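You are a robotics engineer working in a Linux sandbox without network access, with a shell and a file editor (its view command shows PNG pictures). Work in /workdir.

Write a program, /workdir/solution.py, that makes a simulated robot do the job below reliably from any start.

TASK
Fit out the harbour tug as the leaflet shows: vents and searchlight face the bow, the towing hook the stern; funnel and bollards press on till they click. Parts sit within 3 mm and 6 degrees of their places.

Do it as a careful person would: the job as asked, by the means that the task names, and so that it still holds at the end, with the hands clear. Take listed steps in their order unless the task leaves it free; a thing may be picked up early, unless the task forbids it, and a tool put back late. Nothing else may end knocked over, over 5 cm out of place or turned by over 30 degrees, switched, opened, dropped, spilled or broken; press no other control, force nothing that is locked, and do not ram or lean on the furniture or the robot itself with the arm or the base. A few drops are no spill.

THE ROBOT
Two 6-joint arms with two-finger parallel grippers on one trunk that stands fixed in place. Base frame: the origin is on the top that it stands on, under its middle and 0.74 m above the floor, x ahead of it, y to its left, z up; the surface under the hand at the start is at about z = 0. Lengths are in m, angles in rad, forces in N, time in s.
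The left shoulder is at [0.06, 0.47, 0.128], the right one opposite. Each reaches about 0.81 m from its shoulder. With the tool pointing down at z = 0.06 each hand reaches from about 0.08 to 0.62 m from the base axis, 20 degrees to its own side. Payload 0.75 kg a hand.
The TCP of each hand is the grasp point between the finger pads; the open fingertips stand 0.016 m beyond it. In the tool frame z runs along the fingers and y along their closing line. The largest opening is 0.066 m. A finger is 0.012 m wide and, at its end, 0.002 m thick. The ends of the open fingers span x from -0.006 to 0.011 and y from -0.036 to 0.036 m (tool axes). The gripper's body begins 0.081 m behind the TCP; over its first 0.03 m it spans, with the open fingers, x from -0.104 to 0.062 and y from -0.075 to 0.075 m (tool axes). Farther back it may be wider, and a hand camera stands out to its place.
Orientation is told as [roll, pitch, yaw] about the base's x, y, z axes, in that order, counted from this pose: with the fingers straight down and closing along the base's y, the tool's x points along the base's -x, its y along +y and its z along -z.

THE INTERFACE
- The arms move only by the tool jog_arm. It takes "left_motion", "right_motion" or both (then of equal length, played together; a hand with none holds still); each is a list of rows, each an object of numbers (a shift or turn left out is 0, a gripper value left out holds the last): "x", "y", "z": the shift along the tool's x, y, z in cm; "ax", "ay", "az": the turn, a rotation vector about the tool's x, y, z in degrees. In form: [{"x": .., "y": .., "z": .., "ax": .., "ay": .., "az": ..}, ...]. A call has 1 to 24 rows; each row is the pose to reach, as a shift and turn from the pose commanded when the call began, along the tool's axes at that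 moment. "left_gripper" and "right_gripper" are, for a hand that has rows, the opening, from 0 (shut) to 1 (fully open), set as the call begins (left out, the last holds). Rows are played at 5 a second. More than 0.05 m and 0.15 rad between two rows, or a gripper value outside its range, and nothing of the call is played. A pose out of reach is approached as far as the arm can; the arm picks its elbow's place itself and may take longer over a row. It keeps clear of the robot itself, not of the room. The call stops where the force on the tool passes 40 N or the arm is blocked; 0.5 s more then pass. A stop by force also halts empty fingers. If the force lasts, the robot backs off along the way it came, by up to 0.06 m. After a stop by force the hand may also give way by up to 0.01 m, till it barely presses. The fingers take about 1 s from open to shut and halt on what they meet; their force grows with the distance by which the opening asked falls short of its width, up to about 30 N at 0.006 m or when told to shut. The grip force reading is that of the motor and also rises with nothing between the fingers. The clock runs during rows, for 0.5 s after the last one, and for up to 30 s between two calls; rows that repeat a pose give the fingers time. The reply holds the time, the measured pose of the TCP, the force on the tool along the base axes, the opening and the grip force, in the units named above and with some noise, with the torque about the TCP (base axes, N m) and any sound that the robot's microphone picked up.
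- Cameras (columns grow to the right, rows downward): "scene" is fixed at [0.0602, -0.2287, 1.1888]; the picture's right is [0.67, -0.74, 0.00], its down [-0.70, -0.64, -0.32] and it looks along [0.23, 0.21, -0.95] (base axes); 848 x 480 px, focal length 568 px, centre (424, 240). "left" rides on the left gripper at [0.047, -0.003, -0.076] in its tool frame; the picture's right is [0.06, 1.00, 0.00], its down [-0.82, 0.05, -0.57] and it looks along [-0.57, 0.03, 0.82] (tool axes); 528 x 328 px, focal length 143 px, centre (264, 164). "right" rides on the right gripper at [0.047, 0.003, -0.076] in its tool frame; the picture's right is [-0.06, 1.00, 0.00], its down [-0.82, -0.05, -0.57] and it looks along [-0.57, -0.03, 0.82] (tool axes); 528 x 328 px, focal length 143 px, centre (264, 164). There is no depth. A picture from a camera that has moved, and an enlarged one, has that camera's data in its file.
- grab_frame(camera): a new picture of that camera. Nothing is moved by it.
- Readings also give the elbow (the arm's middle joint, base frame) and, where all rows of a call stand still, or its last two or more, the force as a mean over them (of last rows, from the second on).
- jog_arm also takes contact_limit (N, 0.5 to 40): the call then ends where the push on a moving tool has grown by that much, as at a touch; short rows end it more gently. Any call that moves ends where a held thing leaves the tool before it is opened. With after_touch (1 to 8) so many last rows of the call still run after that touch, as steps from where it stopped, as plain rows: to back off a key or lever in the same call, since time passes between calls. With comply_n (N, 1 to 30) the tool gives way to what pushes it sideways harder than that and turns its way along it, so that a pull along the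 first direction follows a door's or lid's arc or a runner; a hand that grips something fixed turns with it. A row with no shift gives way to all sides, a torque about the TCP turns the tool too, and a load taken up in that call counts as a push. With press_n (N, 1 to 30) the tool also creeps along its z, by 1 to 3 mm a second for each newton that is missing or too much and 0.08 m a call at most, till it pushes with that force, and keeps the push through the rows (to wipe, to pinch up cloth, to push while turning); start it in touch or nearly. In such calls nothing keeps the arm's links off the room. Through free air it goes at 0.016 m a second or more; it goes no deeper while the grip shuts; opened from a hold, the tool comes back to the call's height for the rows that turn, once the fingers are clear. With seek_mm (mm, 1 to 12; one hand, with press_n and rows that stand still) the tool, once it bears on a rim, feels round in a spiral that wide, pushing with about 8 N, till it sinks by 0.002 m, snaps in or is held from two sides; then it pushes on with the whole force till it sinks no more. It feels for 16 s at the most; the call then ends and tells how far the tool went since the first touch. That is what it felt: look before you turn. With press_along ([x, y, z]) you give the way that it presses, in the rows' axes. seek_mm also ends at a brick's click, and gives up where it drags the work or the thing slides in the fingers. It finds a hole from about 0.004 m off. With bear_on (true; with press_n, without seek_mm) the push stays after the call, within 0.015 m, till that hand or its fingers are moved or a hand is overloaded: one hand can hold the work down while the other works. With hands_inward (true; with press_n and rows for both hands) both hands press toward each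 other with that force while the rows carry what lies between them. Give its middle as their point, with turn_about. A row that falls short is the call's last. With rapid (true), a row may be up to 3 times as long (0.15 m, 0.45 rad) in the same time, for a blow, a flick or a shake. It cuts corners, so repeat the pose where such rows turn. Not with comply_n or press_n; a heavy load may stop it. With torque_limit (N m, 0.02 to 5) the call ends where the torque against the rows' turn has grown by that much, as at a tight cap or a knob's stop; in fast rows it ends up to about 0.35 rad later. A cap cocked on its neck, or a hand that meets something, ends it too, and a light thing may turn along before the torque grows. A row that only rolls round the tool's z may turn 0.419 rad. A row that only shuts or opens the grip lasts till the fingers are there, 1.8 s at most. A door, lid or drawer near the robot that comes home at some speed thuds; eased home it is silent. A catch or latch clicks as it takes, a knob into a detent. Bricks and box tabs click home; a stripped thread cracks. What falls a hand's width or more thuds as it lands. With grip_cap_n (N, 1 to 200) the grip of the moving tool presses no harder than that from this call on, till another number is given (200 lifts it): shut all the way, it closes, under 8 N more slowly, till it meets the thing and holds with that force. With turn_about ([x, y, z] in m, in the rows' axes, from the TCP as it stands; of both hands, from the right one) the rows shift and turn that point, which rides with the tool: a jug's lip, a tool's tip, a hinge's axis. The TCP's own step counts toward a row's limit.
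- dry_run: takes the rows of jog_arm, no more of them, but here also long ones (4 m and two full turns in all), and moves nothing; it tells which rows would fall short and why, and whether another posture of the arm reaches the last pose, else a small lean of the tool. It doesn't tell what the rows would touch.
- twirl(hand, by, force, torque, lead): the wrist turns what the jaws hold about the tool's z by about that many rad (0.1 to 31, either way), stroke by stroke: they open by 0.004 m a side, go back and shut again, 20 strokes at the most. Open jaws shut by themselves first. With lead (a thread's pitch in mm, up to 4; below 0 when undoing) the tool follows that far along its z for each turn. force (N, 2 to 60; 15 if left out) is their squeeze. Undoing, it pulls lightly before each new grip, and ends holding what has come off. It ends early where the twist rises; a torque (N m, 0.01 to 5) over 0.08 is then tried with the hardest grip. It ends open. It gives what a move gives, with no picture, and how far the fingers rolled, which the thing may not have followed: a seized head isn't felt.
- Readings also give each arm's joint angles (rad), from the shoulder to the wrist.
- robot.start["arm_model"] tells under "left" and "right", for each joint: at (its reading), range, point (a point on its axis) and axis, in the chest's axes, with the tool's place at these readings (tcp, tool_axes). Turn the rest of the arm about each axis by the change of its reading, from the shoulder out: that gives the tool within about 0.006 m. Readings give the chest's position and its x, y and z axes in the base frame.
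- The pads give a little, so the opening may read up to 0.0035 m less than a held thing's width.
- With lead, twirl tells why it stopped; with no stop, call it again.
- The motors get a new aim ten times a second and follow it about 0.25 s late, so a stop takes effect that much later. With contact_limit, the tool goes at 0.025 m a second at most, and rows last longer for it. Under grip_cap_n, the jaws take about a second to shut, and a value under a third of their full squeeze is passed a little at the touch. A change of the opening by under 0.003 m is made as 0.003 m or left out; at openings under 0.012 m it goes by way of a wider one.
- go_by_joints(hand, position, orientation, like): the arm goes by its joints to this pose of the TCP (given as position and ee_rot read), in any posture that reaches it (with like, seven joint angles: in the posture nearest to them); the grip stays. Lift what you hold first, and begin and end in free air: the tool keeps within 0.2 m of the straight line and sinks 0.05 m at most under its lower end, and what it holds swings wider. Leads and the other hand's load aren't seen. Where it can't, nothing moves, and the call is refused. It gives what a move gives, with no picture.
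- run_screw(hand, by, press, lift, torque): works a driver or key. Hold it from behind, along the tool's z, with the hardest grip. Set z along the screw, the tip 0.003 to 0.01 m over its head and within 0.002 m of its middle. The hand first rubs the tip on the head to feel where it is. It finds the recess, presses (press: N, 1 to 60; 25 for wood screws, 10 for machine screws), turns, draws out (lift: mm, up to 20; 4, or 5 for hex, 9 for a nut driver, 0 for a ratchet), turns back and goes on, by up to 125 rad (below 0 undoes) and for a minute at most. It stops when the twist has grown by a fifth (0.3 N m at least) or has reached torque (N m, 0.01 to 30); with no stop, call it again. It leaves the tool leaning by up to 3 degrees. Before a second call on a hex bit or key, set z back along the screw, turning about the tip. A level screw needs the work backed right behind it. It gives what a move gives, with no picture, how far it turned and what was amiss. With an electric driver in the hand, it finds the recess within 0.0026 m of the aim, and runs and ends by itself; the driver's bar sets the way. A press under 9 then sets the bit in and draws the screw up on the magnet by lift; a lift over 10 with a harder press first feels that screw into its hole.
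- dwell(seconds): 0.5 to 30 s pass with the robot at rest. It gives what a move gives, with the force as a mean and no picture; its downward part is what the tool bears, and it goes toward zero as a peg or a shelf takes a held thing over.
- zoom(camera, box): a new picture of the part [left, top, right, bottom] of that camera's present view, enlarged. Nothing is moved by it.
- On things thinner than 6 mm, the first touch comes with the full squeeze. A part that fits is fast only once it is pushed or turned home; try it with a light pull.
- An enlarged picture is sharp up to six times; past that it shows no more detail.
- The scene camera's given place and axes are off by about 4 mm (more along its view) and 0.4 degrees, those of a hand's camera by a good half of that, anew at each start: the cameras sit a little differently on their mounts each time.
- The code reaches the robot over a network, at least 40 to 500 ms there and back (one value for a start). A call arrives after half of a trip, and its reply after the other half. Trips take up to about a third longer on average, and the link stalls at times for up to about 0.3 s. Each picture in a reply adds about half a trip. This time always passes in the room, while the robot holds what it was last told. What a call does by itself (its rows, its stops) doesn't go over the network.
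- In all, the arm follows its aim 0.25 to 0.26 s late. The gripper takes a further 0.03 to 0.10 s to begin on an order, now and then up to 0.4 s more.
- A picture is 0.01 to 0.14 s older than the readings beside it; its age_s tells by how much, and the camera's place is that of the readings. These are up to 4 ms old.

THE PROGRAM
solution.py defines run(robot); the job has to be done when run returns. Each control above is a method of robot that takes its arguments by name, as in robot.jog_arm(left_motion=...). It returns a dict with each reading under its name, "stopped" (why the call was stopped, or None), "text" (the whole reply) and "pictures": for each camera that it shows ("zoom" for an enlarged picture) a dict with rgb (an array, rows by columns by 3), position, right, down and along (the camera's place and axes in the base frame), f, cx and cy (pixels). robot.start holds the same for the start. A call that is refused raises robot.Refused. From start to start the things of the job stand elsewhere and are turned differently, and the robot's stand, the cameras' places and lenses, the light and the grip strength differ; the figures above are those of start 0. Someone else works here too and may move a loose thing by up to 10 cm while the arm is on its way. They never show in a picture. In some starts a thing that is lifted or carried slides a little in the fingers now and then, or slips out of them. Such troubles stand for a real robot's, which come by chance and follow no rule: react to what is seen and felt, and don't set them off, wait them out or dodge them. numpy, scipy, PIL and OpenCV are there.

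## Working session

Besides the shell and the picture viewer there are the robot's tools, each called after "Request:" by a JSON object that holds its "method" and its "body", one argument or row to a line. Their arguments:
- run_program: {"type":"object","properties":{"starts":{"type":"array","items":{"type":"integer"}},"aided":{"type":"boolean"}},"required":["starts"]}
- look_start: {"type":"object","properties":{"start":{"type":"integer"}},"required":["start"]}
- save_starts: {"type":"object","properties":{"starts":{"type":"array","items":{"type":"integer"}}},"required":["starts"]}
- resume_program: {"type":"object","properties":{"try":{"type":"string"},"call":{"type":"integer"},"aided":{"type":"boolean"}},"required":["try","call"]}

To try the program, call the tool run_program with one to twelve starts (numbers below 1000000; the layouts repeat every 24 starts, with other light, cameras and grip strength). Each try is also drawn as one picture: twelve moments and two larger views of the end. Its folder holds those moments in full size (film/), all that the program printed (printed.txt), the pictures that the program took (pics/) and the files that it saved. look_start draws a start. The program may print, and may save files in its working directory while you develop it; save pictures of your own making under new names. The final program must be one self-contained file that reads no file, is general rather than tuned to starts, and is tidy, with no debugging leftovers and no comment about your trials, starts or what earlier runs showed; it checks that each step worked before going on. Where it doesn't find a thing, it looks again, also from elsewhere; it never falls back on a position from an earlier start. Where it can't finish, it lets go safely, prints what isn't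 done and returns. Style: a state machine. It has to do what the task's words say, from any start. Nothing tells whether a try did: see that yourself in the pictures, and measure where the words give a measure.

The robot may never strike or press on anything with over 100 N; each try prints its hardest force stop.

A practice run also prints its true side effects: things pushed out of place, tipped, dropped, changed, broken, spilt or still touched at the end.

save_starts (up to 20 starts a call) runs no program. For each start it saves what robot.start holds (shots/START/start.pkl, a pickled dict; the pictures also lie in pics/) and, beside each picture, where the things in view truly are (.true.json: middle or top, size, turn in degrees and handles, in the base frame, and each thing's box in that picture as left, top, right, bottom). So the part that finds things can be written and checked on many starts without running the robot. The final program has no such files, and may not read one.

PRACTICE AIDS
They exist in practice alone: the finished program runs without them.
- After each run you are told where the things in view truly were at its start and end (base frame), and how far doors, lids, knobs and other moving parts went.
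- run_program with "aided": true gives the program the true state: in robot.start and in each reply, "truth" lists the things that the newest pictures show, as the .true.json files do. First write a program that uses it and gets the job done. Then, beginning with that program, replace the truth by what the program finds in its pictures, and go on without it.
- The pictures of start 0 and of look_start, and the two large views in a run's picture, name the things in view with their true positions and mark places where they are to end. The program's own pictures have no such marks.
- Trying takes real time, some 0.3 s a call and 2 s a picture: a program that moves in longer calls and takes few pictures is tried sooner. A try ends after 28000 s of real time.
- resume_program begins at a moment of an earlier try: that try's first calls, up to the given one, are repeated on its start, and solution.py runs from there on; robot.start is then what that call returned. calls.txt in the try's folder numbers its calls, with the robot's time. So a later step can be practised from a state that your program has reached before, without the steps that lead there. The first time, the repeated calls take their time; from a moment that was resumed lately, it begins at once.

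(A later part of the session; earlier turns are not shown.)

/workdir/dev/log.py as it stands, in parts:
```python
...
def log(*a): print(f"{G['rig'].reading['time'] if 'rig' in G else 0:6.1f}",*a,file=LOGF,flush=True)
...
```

```bash
cd /workdir; cat src/i_find.py; grep -v "      move" runs/022_start0/log.txt | grep -E " found " | cut -c1-120 | head -60
```

```text
# ---------------------------------------------------------------- finding parts in pictures

WORK_AREA = np.array([[-0.065, -0.56], [0.68, 0.56]])


def on_table(points):
    return ((points[..., :2] > WORK_AREA[0]) & (points[..., :2] < WORK_AREA[1])).all(-1)


def level_doubt(T, shift, height, tilt, turn):
    """The covariance of a pose from deviations (mm, degrees) along and about the base's axes."""
    carry = adjoint(frame(axes=T[:3, :3].T))
    return carry @ spread([shift, shift, height], [tilt, tilt, turn]) @ carry.T


def swept(points, shifts):
    """The x, y and z of the points after each of the shifts."""
    return np.float32(points.T.copy())[:, None] + np.float32(shifts.T.copy())[:, :, None]


class Spot:
    """A place where a picture shows something unknown: a convex outline at the height of a low part."""

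    def __init__(self, outline):
        self.outline, self.middle = outline, (outline.min(0) + outline.max(0)) / 2
        self.radius = np.linalg.norm(outline - self.middle, axis=1).max()


class Search:
    """Tells parts from the bare table in one picture; but names the known things that are to be looked for too."""

    def __init__(self, site, shot, but=()):
        self.site, self.shot, self.but, self.likenesses = site, shot, list(but), {}
        self.refresh()
        enough = self.free.mean() > 0.1
        if enough or shot.camera not in site.greys:
            pixels = self.view.image[(self.free > 0) | (not enough)][::7]
            dull = np.ptp(pixels, axis=1) / (pixels.mean(1) + 1)
            site.greys[shot.camera] = np.median(pixels[dull <= np.percentile(dull, 55)], 0)
        tint = np.log((self.view.image + 10) / (site.greys[shot.camera] + 10))
        self.tint = np.stack([tint[..., 0] - tint[..., 1], tint[..., 2] - tint[..., 1], tint.mean(2)])
        self.bare = np.maximum(self.likeness((0, 0, -0.1)), 0.3)

    def refresh(self):
        """Works out anew where the picture shows the table, as far as the known things go."""
        self.view = self.site.view(self.shot, self.but)
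        pixels = np.stack(np.meshgrid(*[np.arange(1.5, size, 4) for size in self.view.shape]), -1)
        ground = self.view.on_level(pixels, 0.0)
        free = (np.abs(ground[..., :2] - WORK_AREA.mean(0)) < np.ptp(WORK_AREA, axis=0) / 2 + 0.03).all(-1)
        free[free] = ~self.view.blockers.hides(ground[free], self.view.pose[:3, 3], 2 * MM)
        self.free = cv2.resize(free.astype(np.uint8), tuple(self.view.shape), interpolation=cv2.INTER_NEAREST)

    def likeness(self, colour):
        if colour not in self.likenesses:
            (red, blue, light), depth = self.tint, float(np.hypot(*colour[:2]))
            share = np.clip((red * colour[0] + blue * colour[1]) / (depth ** 2 + 1e-6), 0.55, 1.2)
            off = ((red - share * colour[0]) ** 2 + (blue - share * colour[1]) ** 2) / (0.06 + 0.1 * depth) ** 2
            self.likenesses[colour] = np.exp(-0.5 * (off + (light - colour[2]) ** 2 / (0.4 + 0.4 * min(depth, 0.5)) ** 2))
        return self.likenesses[colour]

    def hints(self, names):
        """For each colour, how much more each pixel is like it than like the table."""
        return np.array([self.likeness(COLOURS[name]) - self.bare for name in names])

    def scale(self, point):
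        """Pixels to the metre at a point."""
        return self.view.f / max((point - self.view.pose[:3, 3]) @ self.view.pose[:3, 2], 0.03)

    def spots(self):
        """The places on the table where there are edges or colours that nothing known accounts for."""
        sharp = self.view.edge_field(1).max(0) > 50
        odd = (np.hypot(self.tint[0], self.tint[1]) > 0.25) | (self.tint[2] > 0.35)
        marks = (sharp | odd) * cv2.erode(self.free, np.ones((3, 3)))
        _, labels, stats, _ = cv2.connectedComponentsWithStats(cv2.morphologyEx(marks, cv2.MORPH_CLOSE, np.ones((5, 5))))
        spots = []
        for label in np.nonzero(stats[1:, cv2.CC_STAT_AREA] > 12)[0] + 1:
            pixels = cv2.convexHull(np.argwhere(labels == label)[:, ::-1].astype(np.float32))[:, 0]
            spot = Spot(self.view.on_level(pixels, 0.012))
            if on_table(spot.middle) and min(cv2.minAreaRect(pixels)[1]) > 4 * MM * self.scale(spot.middle):
                spot.marks = stats[label, cv2.CC_STAT_AREA] / self.scale(spot.middle) ** 2
                spots.append(spot)
        return sorted(spots, key=lambda spot: -spot.marks)

    def spot_of(self, thing):
        corners = thing.corners()
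        corners[:, 2] = np.minimum(corners[:, 2], 0.05)
        return Spot(self.view.on_level(self.view.project(corners), 0.012))

    def judge(self, kind, fit):
        """Adds to a fit how well the colours agree, how much of the part shows, and what it explains in all."""
        eye = apply(inverse(fit.pose), self.view.pose[:3, 3])
        points, colours = kind.model.surface(eye)
        points = apply(fit.pose, points)
        seen = self.view.sees(points)
        fit.kind, fit.shown, fit.tinted, fit.score = kind, seen.mean(), 0.0, 0.0
        if seen.any():
            names, which = np.unique(colours[seen], return_inverse=True)
            local = apply(inverse(self.view.pose), points[seen]).T
            fit.tinted = self.view.look_up(np.array([self.likeness(COLOURS[name]) for name in names]), which, local).mean()
            hint = self.view.look_up(self.hints(names), which, local).mean()
            fit.score = (fit.support - 0.35 + 0.6 * hint) * fit.count * 3.0 / self.scale(fit.pose[:3, 3]) / MM
        return fit

    def confirm(self, kind, T, cov):
        """Fits a part near a pose."""
        return self.judge(kind, locate(kind.model, self.view, T, cov + self.shot.doubt(T), 3.0, 1500))

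    def guesses(self, kind, rest, spot):
        """The likeliest poses of a part that lies in a certain way at a spot."""
        view, model, scale = self.view, kind.model, self.scale(spot.middle)
        radius = np.linalg.norm(apply(rest, model.points)[:, :2], axis=1).max()
        step = max(radius / 9, 1.3 / scale, spot.radius / 25, 1.3 * MM)
        span = np.arange(0, spot.radius + 0.6 * radius, step)
        shifts = np.stack(np.meshgrid(*[np.r_[-span[:0:-1], span]] * 2, [0.0]), -1).reshape(-1, 3)
        centre = view.on_level(view.project(spot.middle), min(apply(rest, model.centre)[2], 0.025)) * [1, 1, 0]
        period = 2 * np.pi / (kind.turns if abs(rest[2, 2]) > 0.99 else 1)
        names = sorted(set(model.colours) - {""})
        layers = self.hints(names) * self.free
        into_view = inverse(view.pose)
        shifts = shifts @ view.pose[:3, :3]

        def colour_scores(layers, T, shifts, most):
            points, colours = model.surface(apply(inverse(T), view.pose[:3, 3]))
            some = slice(None, None, len(points) // most + 1)
            return view.look_up(layers, np.searchsorted(names, colours[some]), swept(apply(into_view @ T, points[some]), shifts)).mean(1)

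        inside = cv2.fillConvexPoly(np.zeros_like(self.free), cv2.convexHull(np.int32(view.project(spot.outline))), 1)
        likely = (layers + self.bare) * (inside & self.free)
        rough = np.max([colour_scores(likely, frame(centre, rot_z(yaw)) @ rest, shifts, 25)
                        for yaw in np.arange(0, period, np.pi / 4)], 0)
        if rough.max() < 0.15:
            return []
        shifts = shifts[np.argsort(-rough)[:250]]
        first = shifts[:30].mean(0)
        centre, shifts = centre + view.pose[:3, :3] @ first, shifts - first
        blur = 2 * int(0.8 * step * scale + 0.5) + 1
        field = (view.edge_field(blur) - 35) * (self.free > 0)
        found = []
        for yaw in np.arange(0, period - 1e-6, period / np.ceil(period / min(1.8 * step / radius, 0.27))):
            T = frame(centre, rot_z(yaw)) @ rest
            trace = view.outline(model, T, max(3.0, radius * scale / 9), blocked=False)
            edges = view.look_up(field, trace.directions(), swept(apply(trace.local, trace.points), shifts))
            scores = edges @ trace.shares() / 100 + 0.6 * colour_scores(layers, T, shifts, 50)
            found.append((scores.max(), yaw, shifted(T, view.pose[:3, :3] @ shifts[scores.argmax()])))
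        peaks = [entry for before, entry, after in zip(found[-1:] + found, found, found[1:] + found[:1])
                 if entry[0] >= max(before[0], after[0], 0.05)]
        return [(score, T) for score, _, T in peaks]

    def recognise(self, kinds, spot, any_way=False):
        """The fits of parts at a spot, the best first."""
        fits = []
        for kind in kinds:
            found = [entry for rest in (kind.rests if any_way else kind.usual) for entry in self.guesses(kind, rest, spot)]
            found.sort(key=lambda entry: -entry[0])
            fits += [self.confirm(kind, T, level_doubt(T, 2, 0.3, 0.3, 6)) for score, T in found[:4] if score > 0.6 * found[0][0]]
        return sorted(fits, key=lambda fit: -fit.score)


def alike(kind, A, B):
    """Whether two poses of a part are much the same, but for its equal turns."""
    turn = min(gap(A, B @ equal)[1] for equal in kind.equals)
    return turn < 0.5 and np.linalg.norm(apply(A, kind.model.centre) - apply(B, kind.model.centre)) < 0.4 * kind.model.size.max()


def plain(fit):
    return fit.support > 0.55 and fit.tinted > 0.25 and fit.shown > 0.6


def likely(fit):
    return fit.support > 0.5 and fit.tinted > 0.25 and fit.score > 20


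def take_stock(site, shot, any_way=False, keep=()):
    """Brings the list of loose parts, other than those to keep, in line with a picture."""
    search, doubted = Search(site, shot), []
    for thing in site.loose():
        if thing not in keep and search.view.frames(thing.corners()).all():
            search.view = site.view(shot, [thing])
            fit = search.confirm(thing.kind, thing.pose, thing.cov)
            if thing.sure and likely(fit):
                if shot.arm and plain(fit):
                    thing.pose, thing.seen = fit.pose, shot.number
            elif fit.shown > min(thing.shown, 0.6):
                site.things.remove(thing)
                doubted.append(thing)
    tried = []
    while True:
        search.refresh()
        spots = [search.spot_of(thing) for thing in doubted]
        spots = [spot for spot in search.spots() + spots if search.view.frames(spot.middle[None], 25).all()
                 and all(np.linalg.norm(spot.middle - middle) > 0.006 for middle in tried)]
        if not spots or len(tried) > 12:
            return
        tried.append(spots[0].middle)
        fits = search.recognise(site.wanted(), spots[0], any_way or any(thing.fallen() for thing in doubted))
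        fits = [fit for fit in fits if likely(fit) and not site.occupied(fit)]
        if fits and (plain(fits[0]) or fits[0].kind in site.missing()):
            best = fits[0]
            rival = max((fit.score for fit in fits if fit.kind is not best.kind or not alike(best.kind, fit.pose, best.pose)), default=0)
            thing = Thing(best.kind, best.pose, level_doubt(best.pose, 2, 0.5, 0.4, 3))
            former = [old for old in doubted if old.kind is best.kind and np.linalg.norm(old.middle() - thing.middle()) < 0.04]
            doubted = [old for old in doubted if old not in former]
            thing.shown, thing.seen, thing.eyes = best.shown, shot.number, sum((old.eyes for old in former), [])
            thing.sure = bool(shot.arm) and plain(best) and rival < 0.86 * best.score
            site.add(thing)


def look_again(site, shot, thing):
    """Corrects the pose of a part, and of those beside it, by a close picture; tells whether it is still there."""
    search, kind = Search(site, shot, [thing]), thing.kind
    best = search.confirm(kind, thing.pose, thing.cov)
    if thing.middle()[2] < 0.07:
        for fit in search.recognise([kind], search.spot_of(thing), thing.fallen()):
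            if fit.score > (1.05 if alike(kind, fit.pose, thing.pose) else 1.2) * best.score and not site.occupied(fit, [thing]):
                best = fit
    if not likely(best):
        return False
    thing.pose = min(best.pose @ kind.equals, key=lambda pose: gap(pose, thing.pose)[1])
    take_stock(site, shot, keep=[thing])
    return True


def scan(site, camera, any_way=False):
    """Looks over the table with one camera, and more closely at whatever is unknown or unsure."""
    rig = site.rig
    wide = Search(site, rig.shoot(camera))
    eye, framed = wide.view.pose[:3, 3], []
    clear = wide.view.sees(site.unseen, 0.012, 20) & (np.linalg.norm(site.unseen - eye, axis=1) < wide.view.f / 380)
    site.unseen = site.unseen[~clear]
    spots = [spot for spot in wide.spots() if site.missing() and wide.scale(spot.middle) > 300]
    if camera in rig.arms:
        spots += [wide.spot_of(thing) for thing in site.loose() if not thing.sure and unit(eye - thing.middle())[2] > 0.8
                  and site.view(wide.shot, [thing]).sees(apply(thing.pose, thing.model.points[::9])).mean() > 0.5]
    for spot in spots:
        if not any(view.frames(spot.outline, 25).all() for view in framed):
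            shot = rig.shoot(camera, np.r_[spot.outline, spot.outline + 0.015 * UP], 0.025, 6.0)
            take_stock(site, shot, any_way)
            framed.append(shot.sight())


def table_points(site):
    """Points all over the bare table, a little above it."""
    grid = np.stack(np.meshgrid(*[np.arange(low + 0.02, high - 0.04, 0.02) for low, high in WORK_AREA.T], [0.01]), -1).reshape(-1, 3)
    if site.leaflet is not None:
        local = apply(inverse(site.leaflet), grid)
        grid = grid[(local[:, 0] < 0) | (np.abs(local[:, 1]) > 0.21)]
    return grid[Cover(site.solids()).distance(grid, 0.02) > 0.008]


def look_at(site, points, distance, but=(), earlier=()):
    """Takes a hand's camera to where it has a good view of the points, unlike the earlier ones; tells the arm."""
    middle, cover = (points.min(0) + points.max(0)) / 2, Cover(site.solids(but))
    ways = [rot_z(turn + lean) @ rot_y(lean) @ UP for lean in (0.1, 0.35, 0.6, 0.85) for turn in np.arange(6) * np.pi / 3]
    merits = [(~cover.hides(points, middle + distance * way)).mean() - 0.6 * (1 - way[2])
              - 0.5 * sum(unit(eye - middle) @ way > 0.93 for eye in earlier) for way in ways]
    for k in np.argsort(merits)[::-1]:
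        choices = [(effort(arm.joints(), posture) + 8 * np.linalg.norm(middle - arm.chain.base[:3, 3]), arm, posture)
                   for arm in site.rig.arms.values() if not arm.load
                   for posture in viewpoints(site, arm, middle + distance * ways[k], middle)[:1]]
        for _, arm, posture in sorted(choices, key=lambda choice: choice[0]):
            if route(site, arm, posture, FULL_OPENING) is not None:
                travel(site, arm, posture, FULL_OPENING)
                return arm
    return None
  45.3    #14 found engine casing [363. 416.  23.] up1.0 sh1.00 False
  45.3    #15 found deckhouse [ 554. -139.   27.] up1.0 sh1.00 False
  45.3    #16 found funnel [171. 246.  17.] up-0.0 sh1.00 False
  45.3    #17 found wheelhouse [ 543. -331.   18.] up1.0 sh1.00 False
  45.3    #18 found battery pack [ 331. -246.   13.] up1.0 sh1.00 False
  45.3    #18 found wheelhouse roof [ 332. -341.   10.] up1.0 sh1.00 False
  45.3    #19 found radio receiver [202.  94.  10.] up1.0 sh1.00 False
  45.3    #19 found cowl vent [ 77. 157.  21.] up1.0 sh1.00 False
  45.3    #19 found bollard [180.  46.   7.] up-0.0 sh1.00 False
  45.3    #20 found drive motor [307. 296.  14.] up1.0 sh1.00 False
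  45.3    #21 found lifeboat [526. 415.  13.] up1.0 sh1.00 False
  45.3    #22 found ballast weight [ 20. 190.  10.] up1.0 sh1.00 False
  45.3    #22 found cowl vent [ 77. 157.  21.] up1.0 sh1.00 False
  45.3    #23 found battery pack [ 331. -246.   13.] up1.0 sh1.00 False
  45.3    #24 found mast [464.  24.  65.] up1.0 sh0.74 False
  45.3    #25 found anchor winch [ 207. -112.   13.] up1.0 sh1.00 False
  45.3    #25 found bollard [162. -12.   7.] up-0.0 sh1.00 False
  45.3    #25 found bollard [ 153. -153.    7.] up-0.0 sh1.00 False
  45.3    #26 found towing post [528. 213.  14.] up1.0 sh1.00 False
  45.3    #26 found cowl vent [470. 273.  21.] up1.0 sh1.00 False
  45.3    #27 found bollard [ 153. -153.    7.] up-0.0 sh1.00 False
  45.3    #28 found searchlight [  19. -125.   14.] up1.0 sh1.00 False
  45.3    #30 found towing post [528. 213.  14.] up1.0 sh1.00 False
  45.3    #30 found cowl vent [470. 273.  21.] up1.0 sh1.00 False
  64.3    #37 found funnel [171. 245.  16.] up-0.0 sh1.00 True
  64.3    #38 found cowl vent [472. 271.  22.] up1.0 sh1.00 True
  64.3    #38 found bollard [432. 236.   7.] up-0.0 sh1.00 True
  64.3    #39 found towing post [530. 210.  15.] up1.0 sh1.00 True
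  64.3    #44 found engine casing [363. 415.  24.] up1.0 sh1.00 True
  71.3    #46 found ballast weight [ 20. 190.  10.] up1.0 sh1.00 True
  71.3    #49 found deckhouse [ 555. -139.   26.] up1.0 sh0.75 True
  71.3    #51 found drive motor [308. 296.  14.] up1.0 sh1.00 True
  77.0    #59 found lifeboat [525. 415.  15.] up1.0 sh1.00 True
  84.7    #66 found wheelhouse roof [ 332. -340.   10.] up1.0 sh1.00 True
  84.7    #67 found battery pack [ 331. -245.   13.] up1.0 sh1.00 True
  88.9    #70 found wheelhouse [ 542. -330.   19.] up1.0 sh1.00 True
  98.1    #74 found searchlight [  22. -125.   13.] up1.0 sh1.00 False
  98.1    #74 found bollard [ 155. -153.    8.] up-0.0 sh1.00 True
  98.1    #77 found mast [465.  24.  67.] up1.0 sh1.00 True
 104.1    #80 found cowl vent [ 79. 157.  21.] up1.0 sh1.00 True
 104.1    #81 found radio receiver [204.  94.  11.] up1.0 sh1.00 True
 104.1    #82 found bollard [163. -12.   6.] up-0.0 sh1.00 True
 104.1    #89 found bollard [182.  46.   7.] up-0.0 sh1.00 True
 114.8    #93 found anchor winch [ 207. -113.   15.] up1.0 sh1.00 True
 117.6    #95 found searchlight [  20. -126.   12.] up1.0 sh1.00 True
 129.0    #103 found drive motor [393. 302.  14.] up1.0 sh0.39 False
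 137.4    #117 found drive motor [393. 301.  14.] up1.0 sh1.00 True
 439.2    #210 found bollard [163. -11.   8.] up-0.0 sh0.97 True
 458.2    #223 found cowl vent [ 78. 157.  21.] up1.0 sh1.00 True
 489.0    #247 found cowl vent [ 77. 157.  21.] up1.0 sh1.00 True
 499.7    #254 found bollard [161. -10.   7.] up-0.0 sh1.00 True
 629.9    #339 found bollard [429. 237.   6.] up-0.0 sh1.00 True
 686.7    #388 found bollard [433. 238.   7.] up-0.0 sh1.00 True
```

```bash
cd /workdir; grep -v "      move" runs/022_start0/log.txt | grep -v " inspect @" | tail -32 | cut -c1-170
```

```text
1045.2    #485 grip sup0.68 n184 tint0.47 sh0.92 s42 [-0.3  0.1 -0.5  0.5  0.8  0.6] w 13.3
1045.2    #486 hull surprise [-0.  -0.1  0.1 -0.  -0.   0. ] rest [ 0.  -0.1  0.  -0.  -0.   0. ]
1045.2    #487 stud [0. 0.]
1045.2 insert @929
1049.5    bear 2.5 left 19.0 at [ 1.1  4.3 21.8  1.5 -1.7  0.4]
1050.4    TRY bollard False 1 [ 1.7  4.6 21.9  1.7 -2.4  0.4] rise 22.3 lean 54
1050.4    #488 grip sup0.69 n196 tint0.38 sh0.93 s40 [ 0.2  0.4 -1.6 -1.6 -6.4 -1.9] w 13.3
1050.4 insert @935
1054.4    bear 2.5 left 19.4 at [ 1.6  4.9 22.2  1.2 -2.1  0.7]
1055.2    TRY bollard False 2 [ 3.4  6.8 22.1  1.6 -3.1  1.1] rise 22.7 lean 62
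1055.2    #489 grip sup0.62 n189 tint0.38 sh0.93 s32 [-0.1  0.1 -0.5 -0.4 -3.  -0.8] w 13.3
1056.7 carry @942
1057.6 align @943
1057.6    #490 grip sup0.64 n187 tint0.37 sh0.93 s33 [-0.   0.  -0.   0.1 -0.2 -0.2] w 13.3
1057.6    #491 hull surprise [-0.1 -0.  -0.  -0.   0.   0. ] rest [-0.1 -0.  -0.  -0.   0.   0. ]
1057.6    #492 stud [0. 0.]
1057.6 insert @946
1062.0    bear 2.5 left 19.7 at [ 1.3  3.1 22.4  0.9 -2.   0.7]
1062.8    TRY bollard False 3 [ 2.2  3.3 22.5  1.3 -3.3  0.8] rise 23.1 lean 65
1062.8    #493 grip sup0.63 n178 tint0.35 sh0.93 s29 [ 0.   0.1 -0.4 -0.2 -2.8 -0.3] w 13.2
1062.8 insert @952
1066.6    bear 2.5 left 19.5 at [ 2.5  4.1 22.3  0.9 -2.3  0.9]
1067.4    TRY bollard False 4 [ 3.7  5.4 22.6  1.4 -3.6  1.3] rise 23.3 lean 68
1067.4    #494 grip sup0.66 n180 tint0.33 sh0.93 s31 [-0.1  0.1 -0.2 -0.3 -2.3 -0.5] w 13.2
1067.4 insert @958
1071.5    bear 2.5 left 19.4 at [ 4.8  5.6 22.2  0.9 -2.5  0.6]
1072.6    TRY bollard False 5 [ 7.5  6.5 21.5  0.9 -3.9  0.9] rise 22.2 lean 71
1072.6    #495 grip sup0.66 n180 tint0.30 sh0.95 s29 [  0.3  -0.5  -2.1   1.3 -10.8   2.5] w 12.3
1074.0 carry @965
1074.0 give_up @965
1074.0 EVENT give_up bollard
1074.0 finish @965
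```

```bash
cd /workdir; cat > dev/lg.sh <<'E'
#!/bin/bash
# lg.sh RUN_startK from to : compact log between two times
awk -v a=$2 -v b=$3 '$1+0>=a && $1+0<=b' runs/$1/log.txt | grep -v -E "${4:-      move| found |hull surprise| inspect @|(carry|align|insert|verify|choose|pick) @}" | cut -c1-${W:-150}
E
chmod +x dev/lg.sh; dev/lg.sh 022_start3 240 700
```

```text
 245.2    #87 confirm deckhouse sup0.90 n370 tint0.82 sh1.00 s626 [ 1.7 -0.4  0.7 -0.1 -0.  -0.1]
 250.7    grasp True deckhouse w 56.9 of 58.0
 259.0    #88 grip sup0.86 n452 tint0.59 sh1.00 s479 [-0.4 -0.2  0.2  0.1 -0.2 -0. ] w 56.9
 263.2    bear 2.5 left -2.3 at [-0.7 -0.4  5.7 -0.1  0.  -0. ]
 264.5    bear 7.0 left -0.6 at [-0.9 -0.3 -0.6  0.2 -0.   0.1]
 264.5    #90 grip sup0.87 n457 tint0.59 sh1.00 s484 [ 0.  -0.  -0.3  0.4 -0.2  0.1] w 56.9
 264.5    TRY deckhouse True 1 [-1.1 -0.4 -0.3 -0.   0.4  0. ] rise -0.1 lean 8
 268.3    #92 seated True deckhouse sup0.89 n460 tint0.80 sh1.00 s587 [-0.5 -0.5 -0.   0.1  0.1 -0.1]
 268.3 approach @215 bollard left w12 [46d o15 c4.2 sk0|45d o15 c2.1] seat [205. 292.   7.]
 280.0    #93 confirm bollard sup0.75 n137 tint0.41 sh1.00 s55 [-1.2 -0.6  1.   0.1 -0.   0. ]
 281.8 EVENT TROUBLE pick bollard the arm fell short
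 281.8 recover @220
 283.8 approach @222 bollard left w12 [38d o15 c2.8 sk0|52d o15 c3.6] seat [204. 291.   8.]
 293.7    #94 confirm bollard sup0.82 n127 tint0.72 sh1.00 s73 [ 0.1  0.  -0.6  0.2 -0.1  0.6]
 296.5 EVENT TROUBLE pick bollard the arm fell short
 296.5 recover @228
 298.5 approach @230 bollard left w12 [0d o14 c0.1 sk0|1d o14 c0.0] stage [204. 291.   7.]
 308.5    #95 confirm bollard sup0.81 n128 tint0.71 sh1.00 s75 [ 0.5  0.2 -0.5  0.1 -0.  -0. ]
 313.5    grasp True bollard w 11.5 of 12.0
 318.5    #96 grip sup0.76 n142 tint0.44 sh0.91 s36 [ 0.3  0.1 -1.3 -0.   2.1  0.2] w 11.5
 318.5 set_down @240
 320.4    bear 1.0 left 0.9 at [-0.2 -0.2 -0.1 -0.1  0.1 -0.2]
 323.9 approach @245 bollard left w12 [53d o14 c3.5 sk0|37d o15 c1.5] seat [150. 220.   7.]
 329.8    #97 confirm bollard sup0.79 n128 tint0.59 sh1.00 s66 [-0.2 -2.2  1.  -0.1  0.3 -0.7]
 334.6    grasp True bollard w 13.3 of 12.0
 342.3    #98 grip sup0.84 n116 tint0.56 sh0.91 s38 [ 0.8  0.2  0.4 -1.   0.7 -0.8] w 13.3
 342.3    #100 stud [0. 0.]
 344.7    bear 2.5 left -0.5 at [-0.4 -0.1  1.9 -0.  -0.  -0.2]
 345.8    TEXT heard: snap
 345.8    bear 13.0 left -2.1 at [-0.3  0.4 -2.   0.5 -0.1 -0.4]
 345.8    #101 grip sup0.69 n98 tint0.55 sh0.92 s24 [ 1.4  0.1 -1.8  0.1  0.4  0. ] w 13.4
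 345.8    TRY bollard True 1 [-0.1  0.3  0.3  0.8 -0.4 -0.4] rise 0.4 lean 37
 349.7    #103 seated True bollard sup0.72 n199 tint0.34 sh1.00 s39 [-0.2 -0.1  1.5  0.  -0.4 -0.2]
 349.7 approach @266 bollard left w12 [7d o14 c0.2 sk0|7d o14 c0.2] stage [316. 307.   8.]
 359.3    #104 confirm bollard sup0.83 n154 tint0.69 sh1.00 s83 [ 0.4  0.5  0.2 -0.2  0.  -0. ]
 365.0    grasp True bollard w 11.4 of 12.0
 371.4    #105 grip sup0.90 n165 tint0.24 sh0.92 s39 [-0.1  0.   0.6 -0.  -0.5 -0.2] w 11.4
 371.4 set_down @277
 373.5    bear 1.0 left 0.9 at [-0.  -0.9 -0.  -0.3 -0.1 -0.1]
 377.1 approach @282 bollard left w12 [46d o15 c2.9 sk0|45d o6 c3.2] seat [250. 320.   7.]
 387.3    #106 confirm bollard sup0.75 n135 tint0.35 sh1.00 s49 [ 2.9 -3.4  0.6  0.2 -0.2 -0.3]
 392.0    grasp True bollard w 13.2 of 12.0
 399.6    #107 grip sup0.67 n176 tint0.56 sh0.88 s40 [ 0.6  0.2 -0.2 -1.1  0.  -0.9] w 13.2
 399.6    #109 stud [0. 0.]
 403.1    bear 2.5 left -1.5 at [-0.4  0.3  0.8  0.2 -0.1  0.1]
 404.1    TEXT heard: snap
 404.1    bear 9.0 left -0.5 at [-0.1 -0.  -0.5 -0.  -0.1  0.1]
 404.1    #110 grip sup0.74 n149 tint0.49 sh0.88 s36 [ 0.1 -0.  -0.3 -0.  -0.2 -0.2] w 13.2
 404.1    TRY bollard True 1 [ 0.1  0.2 -0.3  0.2 -0.2  0.2] rise -0.3 lean 45
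 407.7    #112 seated True bollard sup0.70 n179 tint0.33 sh0.98 s35 [-0.  -0.   0.7 -0.2  0.1  0.5]
 407.7 approach @305 bollard right w12 [1d o14 c0.2 sk0|1d o14 c0.0] stage [ 248. -197.    6.]
 423.3    #113 confirm bollard sup0.01 n126 tint0.02 sh1.00 s-96 [-0.3 -1.7  0.  -0.  -0.  -0.2]
 423.3 look_about @309
 423.3 EVENT look_about bollard
 423.3 survey @311
 436.1 approach @323 bollard right w12 [46d o15 c2.8 sk0|45d o10 c3.0] seat [ 180. -156.    8.]
 446.2    #125 confirm bollard sup0.76 n116 tint0.44 sh1.00 s55 [-0.9  0.   0.4  0.1 -0.3  0.1]
 451.4    grasp True bollard w 13.4 of 12.0
 456.8    #126 grip sup0.65 n173 tint0.59 sh0.93 s42 [-0.1 -0.2 -0.9  0.3 -0.   0.1] w 13.3
 456.8    #128 stud [0. 0.]
 460.1    bear 2.5 left -1.1 at [-0.7  0.3  1.3 -0.2 -0.   0.2]
 461.5    TEXT heard: snap
 461.5    bear 9.0 left -0.2 at [-0.6  0.9 -0.1 -0.3 -0.2  0.3]
 461.5    #129 grip sup0.64 n146 tint0.55 sh0.91 s33 [ 0.3 -0.  -0.5  0.4 -0.6  0.2] w 13.3
 461.5    TRY bollard True 1 [-0.9  1.   0.5  0.   0.4  0.4] rise 0.5 lean 45
 465.2    #131 seated True bollard sup0.65 n217 tint0.37 sh1.00 s42 [-0.5  0.5  1.9  0.4 -0.1  0.9]
 465.2 approach @345 bollard right w12 [37d o15 c4.5 side sk0|37d o15 c2.1] stage [ 327. -151.    7.]
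 475.1    #132 confirm bollard sup0.77 n159 tint0.52 sh1.00 s71 [ 0.3 -0.8 -0.   0.   0.1  0.2]
 475.1 approach @347 bollard right w12 [37d o15 c4.3 side sk0|37d o15 c2.1] stage [ 327. -152.    7.]
 476.2    #133 confirm bollard sup0.72 n172 tint0.52 sh1.00 s67 [-0.4 -0.4 -0.4 -0.   0.1 -0.2]
 481.6    grasp True bollard w 13.7 of 12.0
 490.5    #134 grip sup0.64 n219 tint0.47 sh1.00 s39 [ 0.9 -0.  -1.3  0.3  0.2  0.3] w 13.7
 490.5 set_down @358
 492.4    bear 1.0 left 0.9 at [-0.3  0.5 -0.1  0.2  0.1 -0.1]
 495.9 approach @363 bollard right w12 [53d o14 c3.5 sk0|38d o10 c2.6] seat [ 290. -300.    7.]
 501.2    #135 confirm bollard sup0.78 n127 tint0.48 sh1.00 s59 [-0.1 -0.2  0.3  0.2  0.3  0.1]
 506.2    grasp True bollard w 13.4 of 12.0
 512.2    #136 grip sup0.76 n113 tint0.39 sh0.95 s25 [ 0.5 -0.1 -0.7  0.3  1.3  0.2] w 13.4
 512.2    #138 stud [0. 0.]
 516.5    bear 2.5 left 5.2 at [ 0.7  1.8  7.6  0.7 -0.1  0. ]
 517.7    TRY bollard False 1 [ 2.2  1.9 13.4  0.5 -0.2 -0.1] rise 13.5 lean 36
 517.7    #139 grip sup0.70 n115 tint0.39 sh0.94 s22 [ 0.5 -0.2 -0.6  1.6  0.6  1.3] w 13.4
 519.9    TEXT heard: snap
 519.9    bear 2.5 left -2.1 at [-0.6 -0.3  0.3 -0.2 -0.1  0.1]
 521.2    bear 9.0 left 0.2 at [-0.5 -0.2  0.2 -0.  -0.1  0.1]
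 521.2    #140 grip sup0.57 n93 tint0.40 sh0.95 s12 [ 0.2 -0.  -0.3  0.3  0.4  0.2] w 13.4
 521.2    TRY bollard True 2 [-0.6 -0.3  0.5 -0.3  0.4  0.1] rise 0.6 lean 36
 524.9    #142 seated True bollard sup0.69 n161 tint0.50 sh1.00 s39 [ 0.1  0.   0.1 -0.1 -0.6 -0.4]
 524.9 approach @389 anchor winch right w28 [0d o14 c0.0 sk0|0d o14 c0.0] seat [ 503. -137.   14.]
 531.6    #143 confirm anchor winch sup0.70 n287 tint0.62 sh1.00 s143 [ 0.8 -0.9  0.7  0.1 -0.   0.1]
 537.0    grasp True anchor winch w 26.9 of 28.0
 541.1    #144 grip sup0.68 n359 tint0.40 sh0.96 s83 [-0.2 -0.1  0.2 -0.3  0.6  0.1] w 26.9
 541.1    #146 stud [0. 0.]
 544.4    bear 2.5 left -3.2 at [-0.5  0.4 -0.8  0.   0.2  0.2]
 545.8    bear 7.0 left -0.8 at [-0.5  0.4 -0.8  0.   0.2  0.2]
 545.8    #147 grip sup0.66 n319 tint0.50 sh0.98 s81 [ 0.7  0.2 -1.3  1.  -5.2  0. ] w 26.9
 545.8    TRY anchor winch True 1 [-0.3  1.5  0.6  5.2 -0.8  0.2] rise 1.9 lean 0
 549.5    #149 seated True anchor winch sup0.69 n416 tint0.63 sh1.00 s134 [-0.3 -0.6  0.2  0.1 -0.6 -0.2]
 549.5 approach @411 lifeboat left w25 [23d o14 c1.1 sk0|22d o14 c0.5] seat [ 88. 341.  13.]
 557.7    #150 confirm lifeboat sup0.97 n224 tint0.79 sh1.00 s270 [ 0.8  0.1 -0.2 -0.  -0.  -0.1]
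 559.5 EVENT TROUBLE pick lifeboat the arm fell short
 559.5 recover @416
 561.5 approach @418 lifeboat left w25 [23d o14 c1.3 sk0|22d o14 c0.5] seat [ 89. 341.  13.]
 567.9 EVENT TROUBLE approach lifeboat the arm fell short
 567.9 recover @420
 569.9 approach @422 lifeboat left w25 [15d o14 c3.8 sk0|15d o14 c0.3] seat [ 89. 341.  13.]
 575.7 EVENT TROUBLE approach lifeboat the arm fell short
 575.7 recover @424
 577.8 approach @426 lifeboat left w25 [23d o14 c3.8 sk0|22d o14 c0.5] seat [ 89. 341.  13.]
 583.6 EVENT TROUBLE approach lifeboat the arm fell short
 583.6 recover @428
 585.6 approach @430 lifeboat left w25 [45d o14 c2.7 sk0|45d o14 c1.7] seat [ 89. 341.  13.]
 591.5    #151 confirm lifeboat sup0.96 n223 tint0.53 sh1.00 s209 [ 0.1  0.2  0.2 -0.  -0.1  0. ]
 593.5 EVENT TROUBLE pick lifeboat the arm fell short
 593.5 recover @435
 595.5 approach @437 lifeboat left w25 [13d o14 c3.4 sk11|7d o14 c0.1] seat [ 89. 341.  13.]
 602.0    #152 confirm lifeboat sup0.95 n231 tint0.96 sh1.00 s297 [-0.3 -0.1 -0.   0.3  0.1  0.1]
 604.0 EVENT TROUBLE pick lifeboat the arm fell short
 604.0 recover @442
 606.0 approach @444 lifeboat left w25 [19d o14 c3.4 sk11|15d o14 c0.3] seat [ 89. 341.  13.]
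 612.2    #153 confirm lifeboat sup0.91 n213 tint0.94 sh1.00 s250 [-0.7  0.4 -0.   0.1  0.1  0.1]
 614.3 EVENT TROUBLE pick lifeboat the arm fell short
 614.3 recover @449
 616.3 approach @451 lifeboat left w25 [8d o17 c4.5 sk20|7d o14 c0.1] seat [ 88. 342.  13.]
 618.4 EVENT TROUBLE approach lifeboat the arm fell short
 618.4 recover @452
 620.4 approach @454 lifeboat left w25 [8d o17 c4.5 sk20|7d o14 c0.1] seat [ 88. 342.  13.]
 626.7 EVENT TROUBLE approach lifeboat the arm fell short
 626.7 recover @456
 628.7 approach @458 lifeboat left w25 [32d o14 c4.2 sk11|30d o14 c0.9] seat [ 88. 342.  13.]
 631.4 EVENT TROUBLE approach lifeboat the arm fell short
 631.4 recover @459
 633.4 give_up @461
 633.4 EVENT give_up lifeboat
 633.4 finish @461
```

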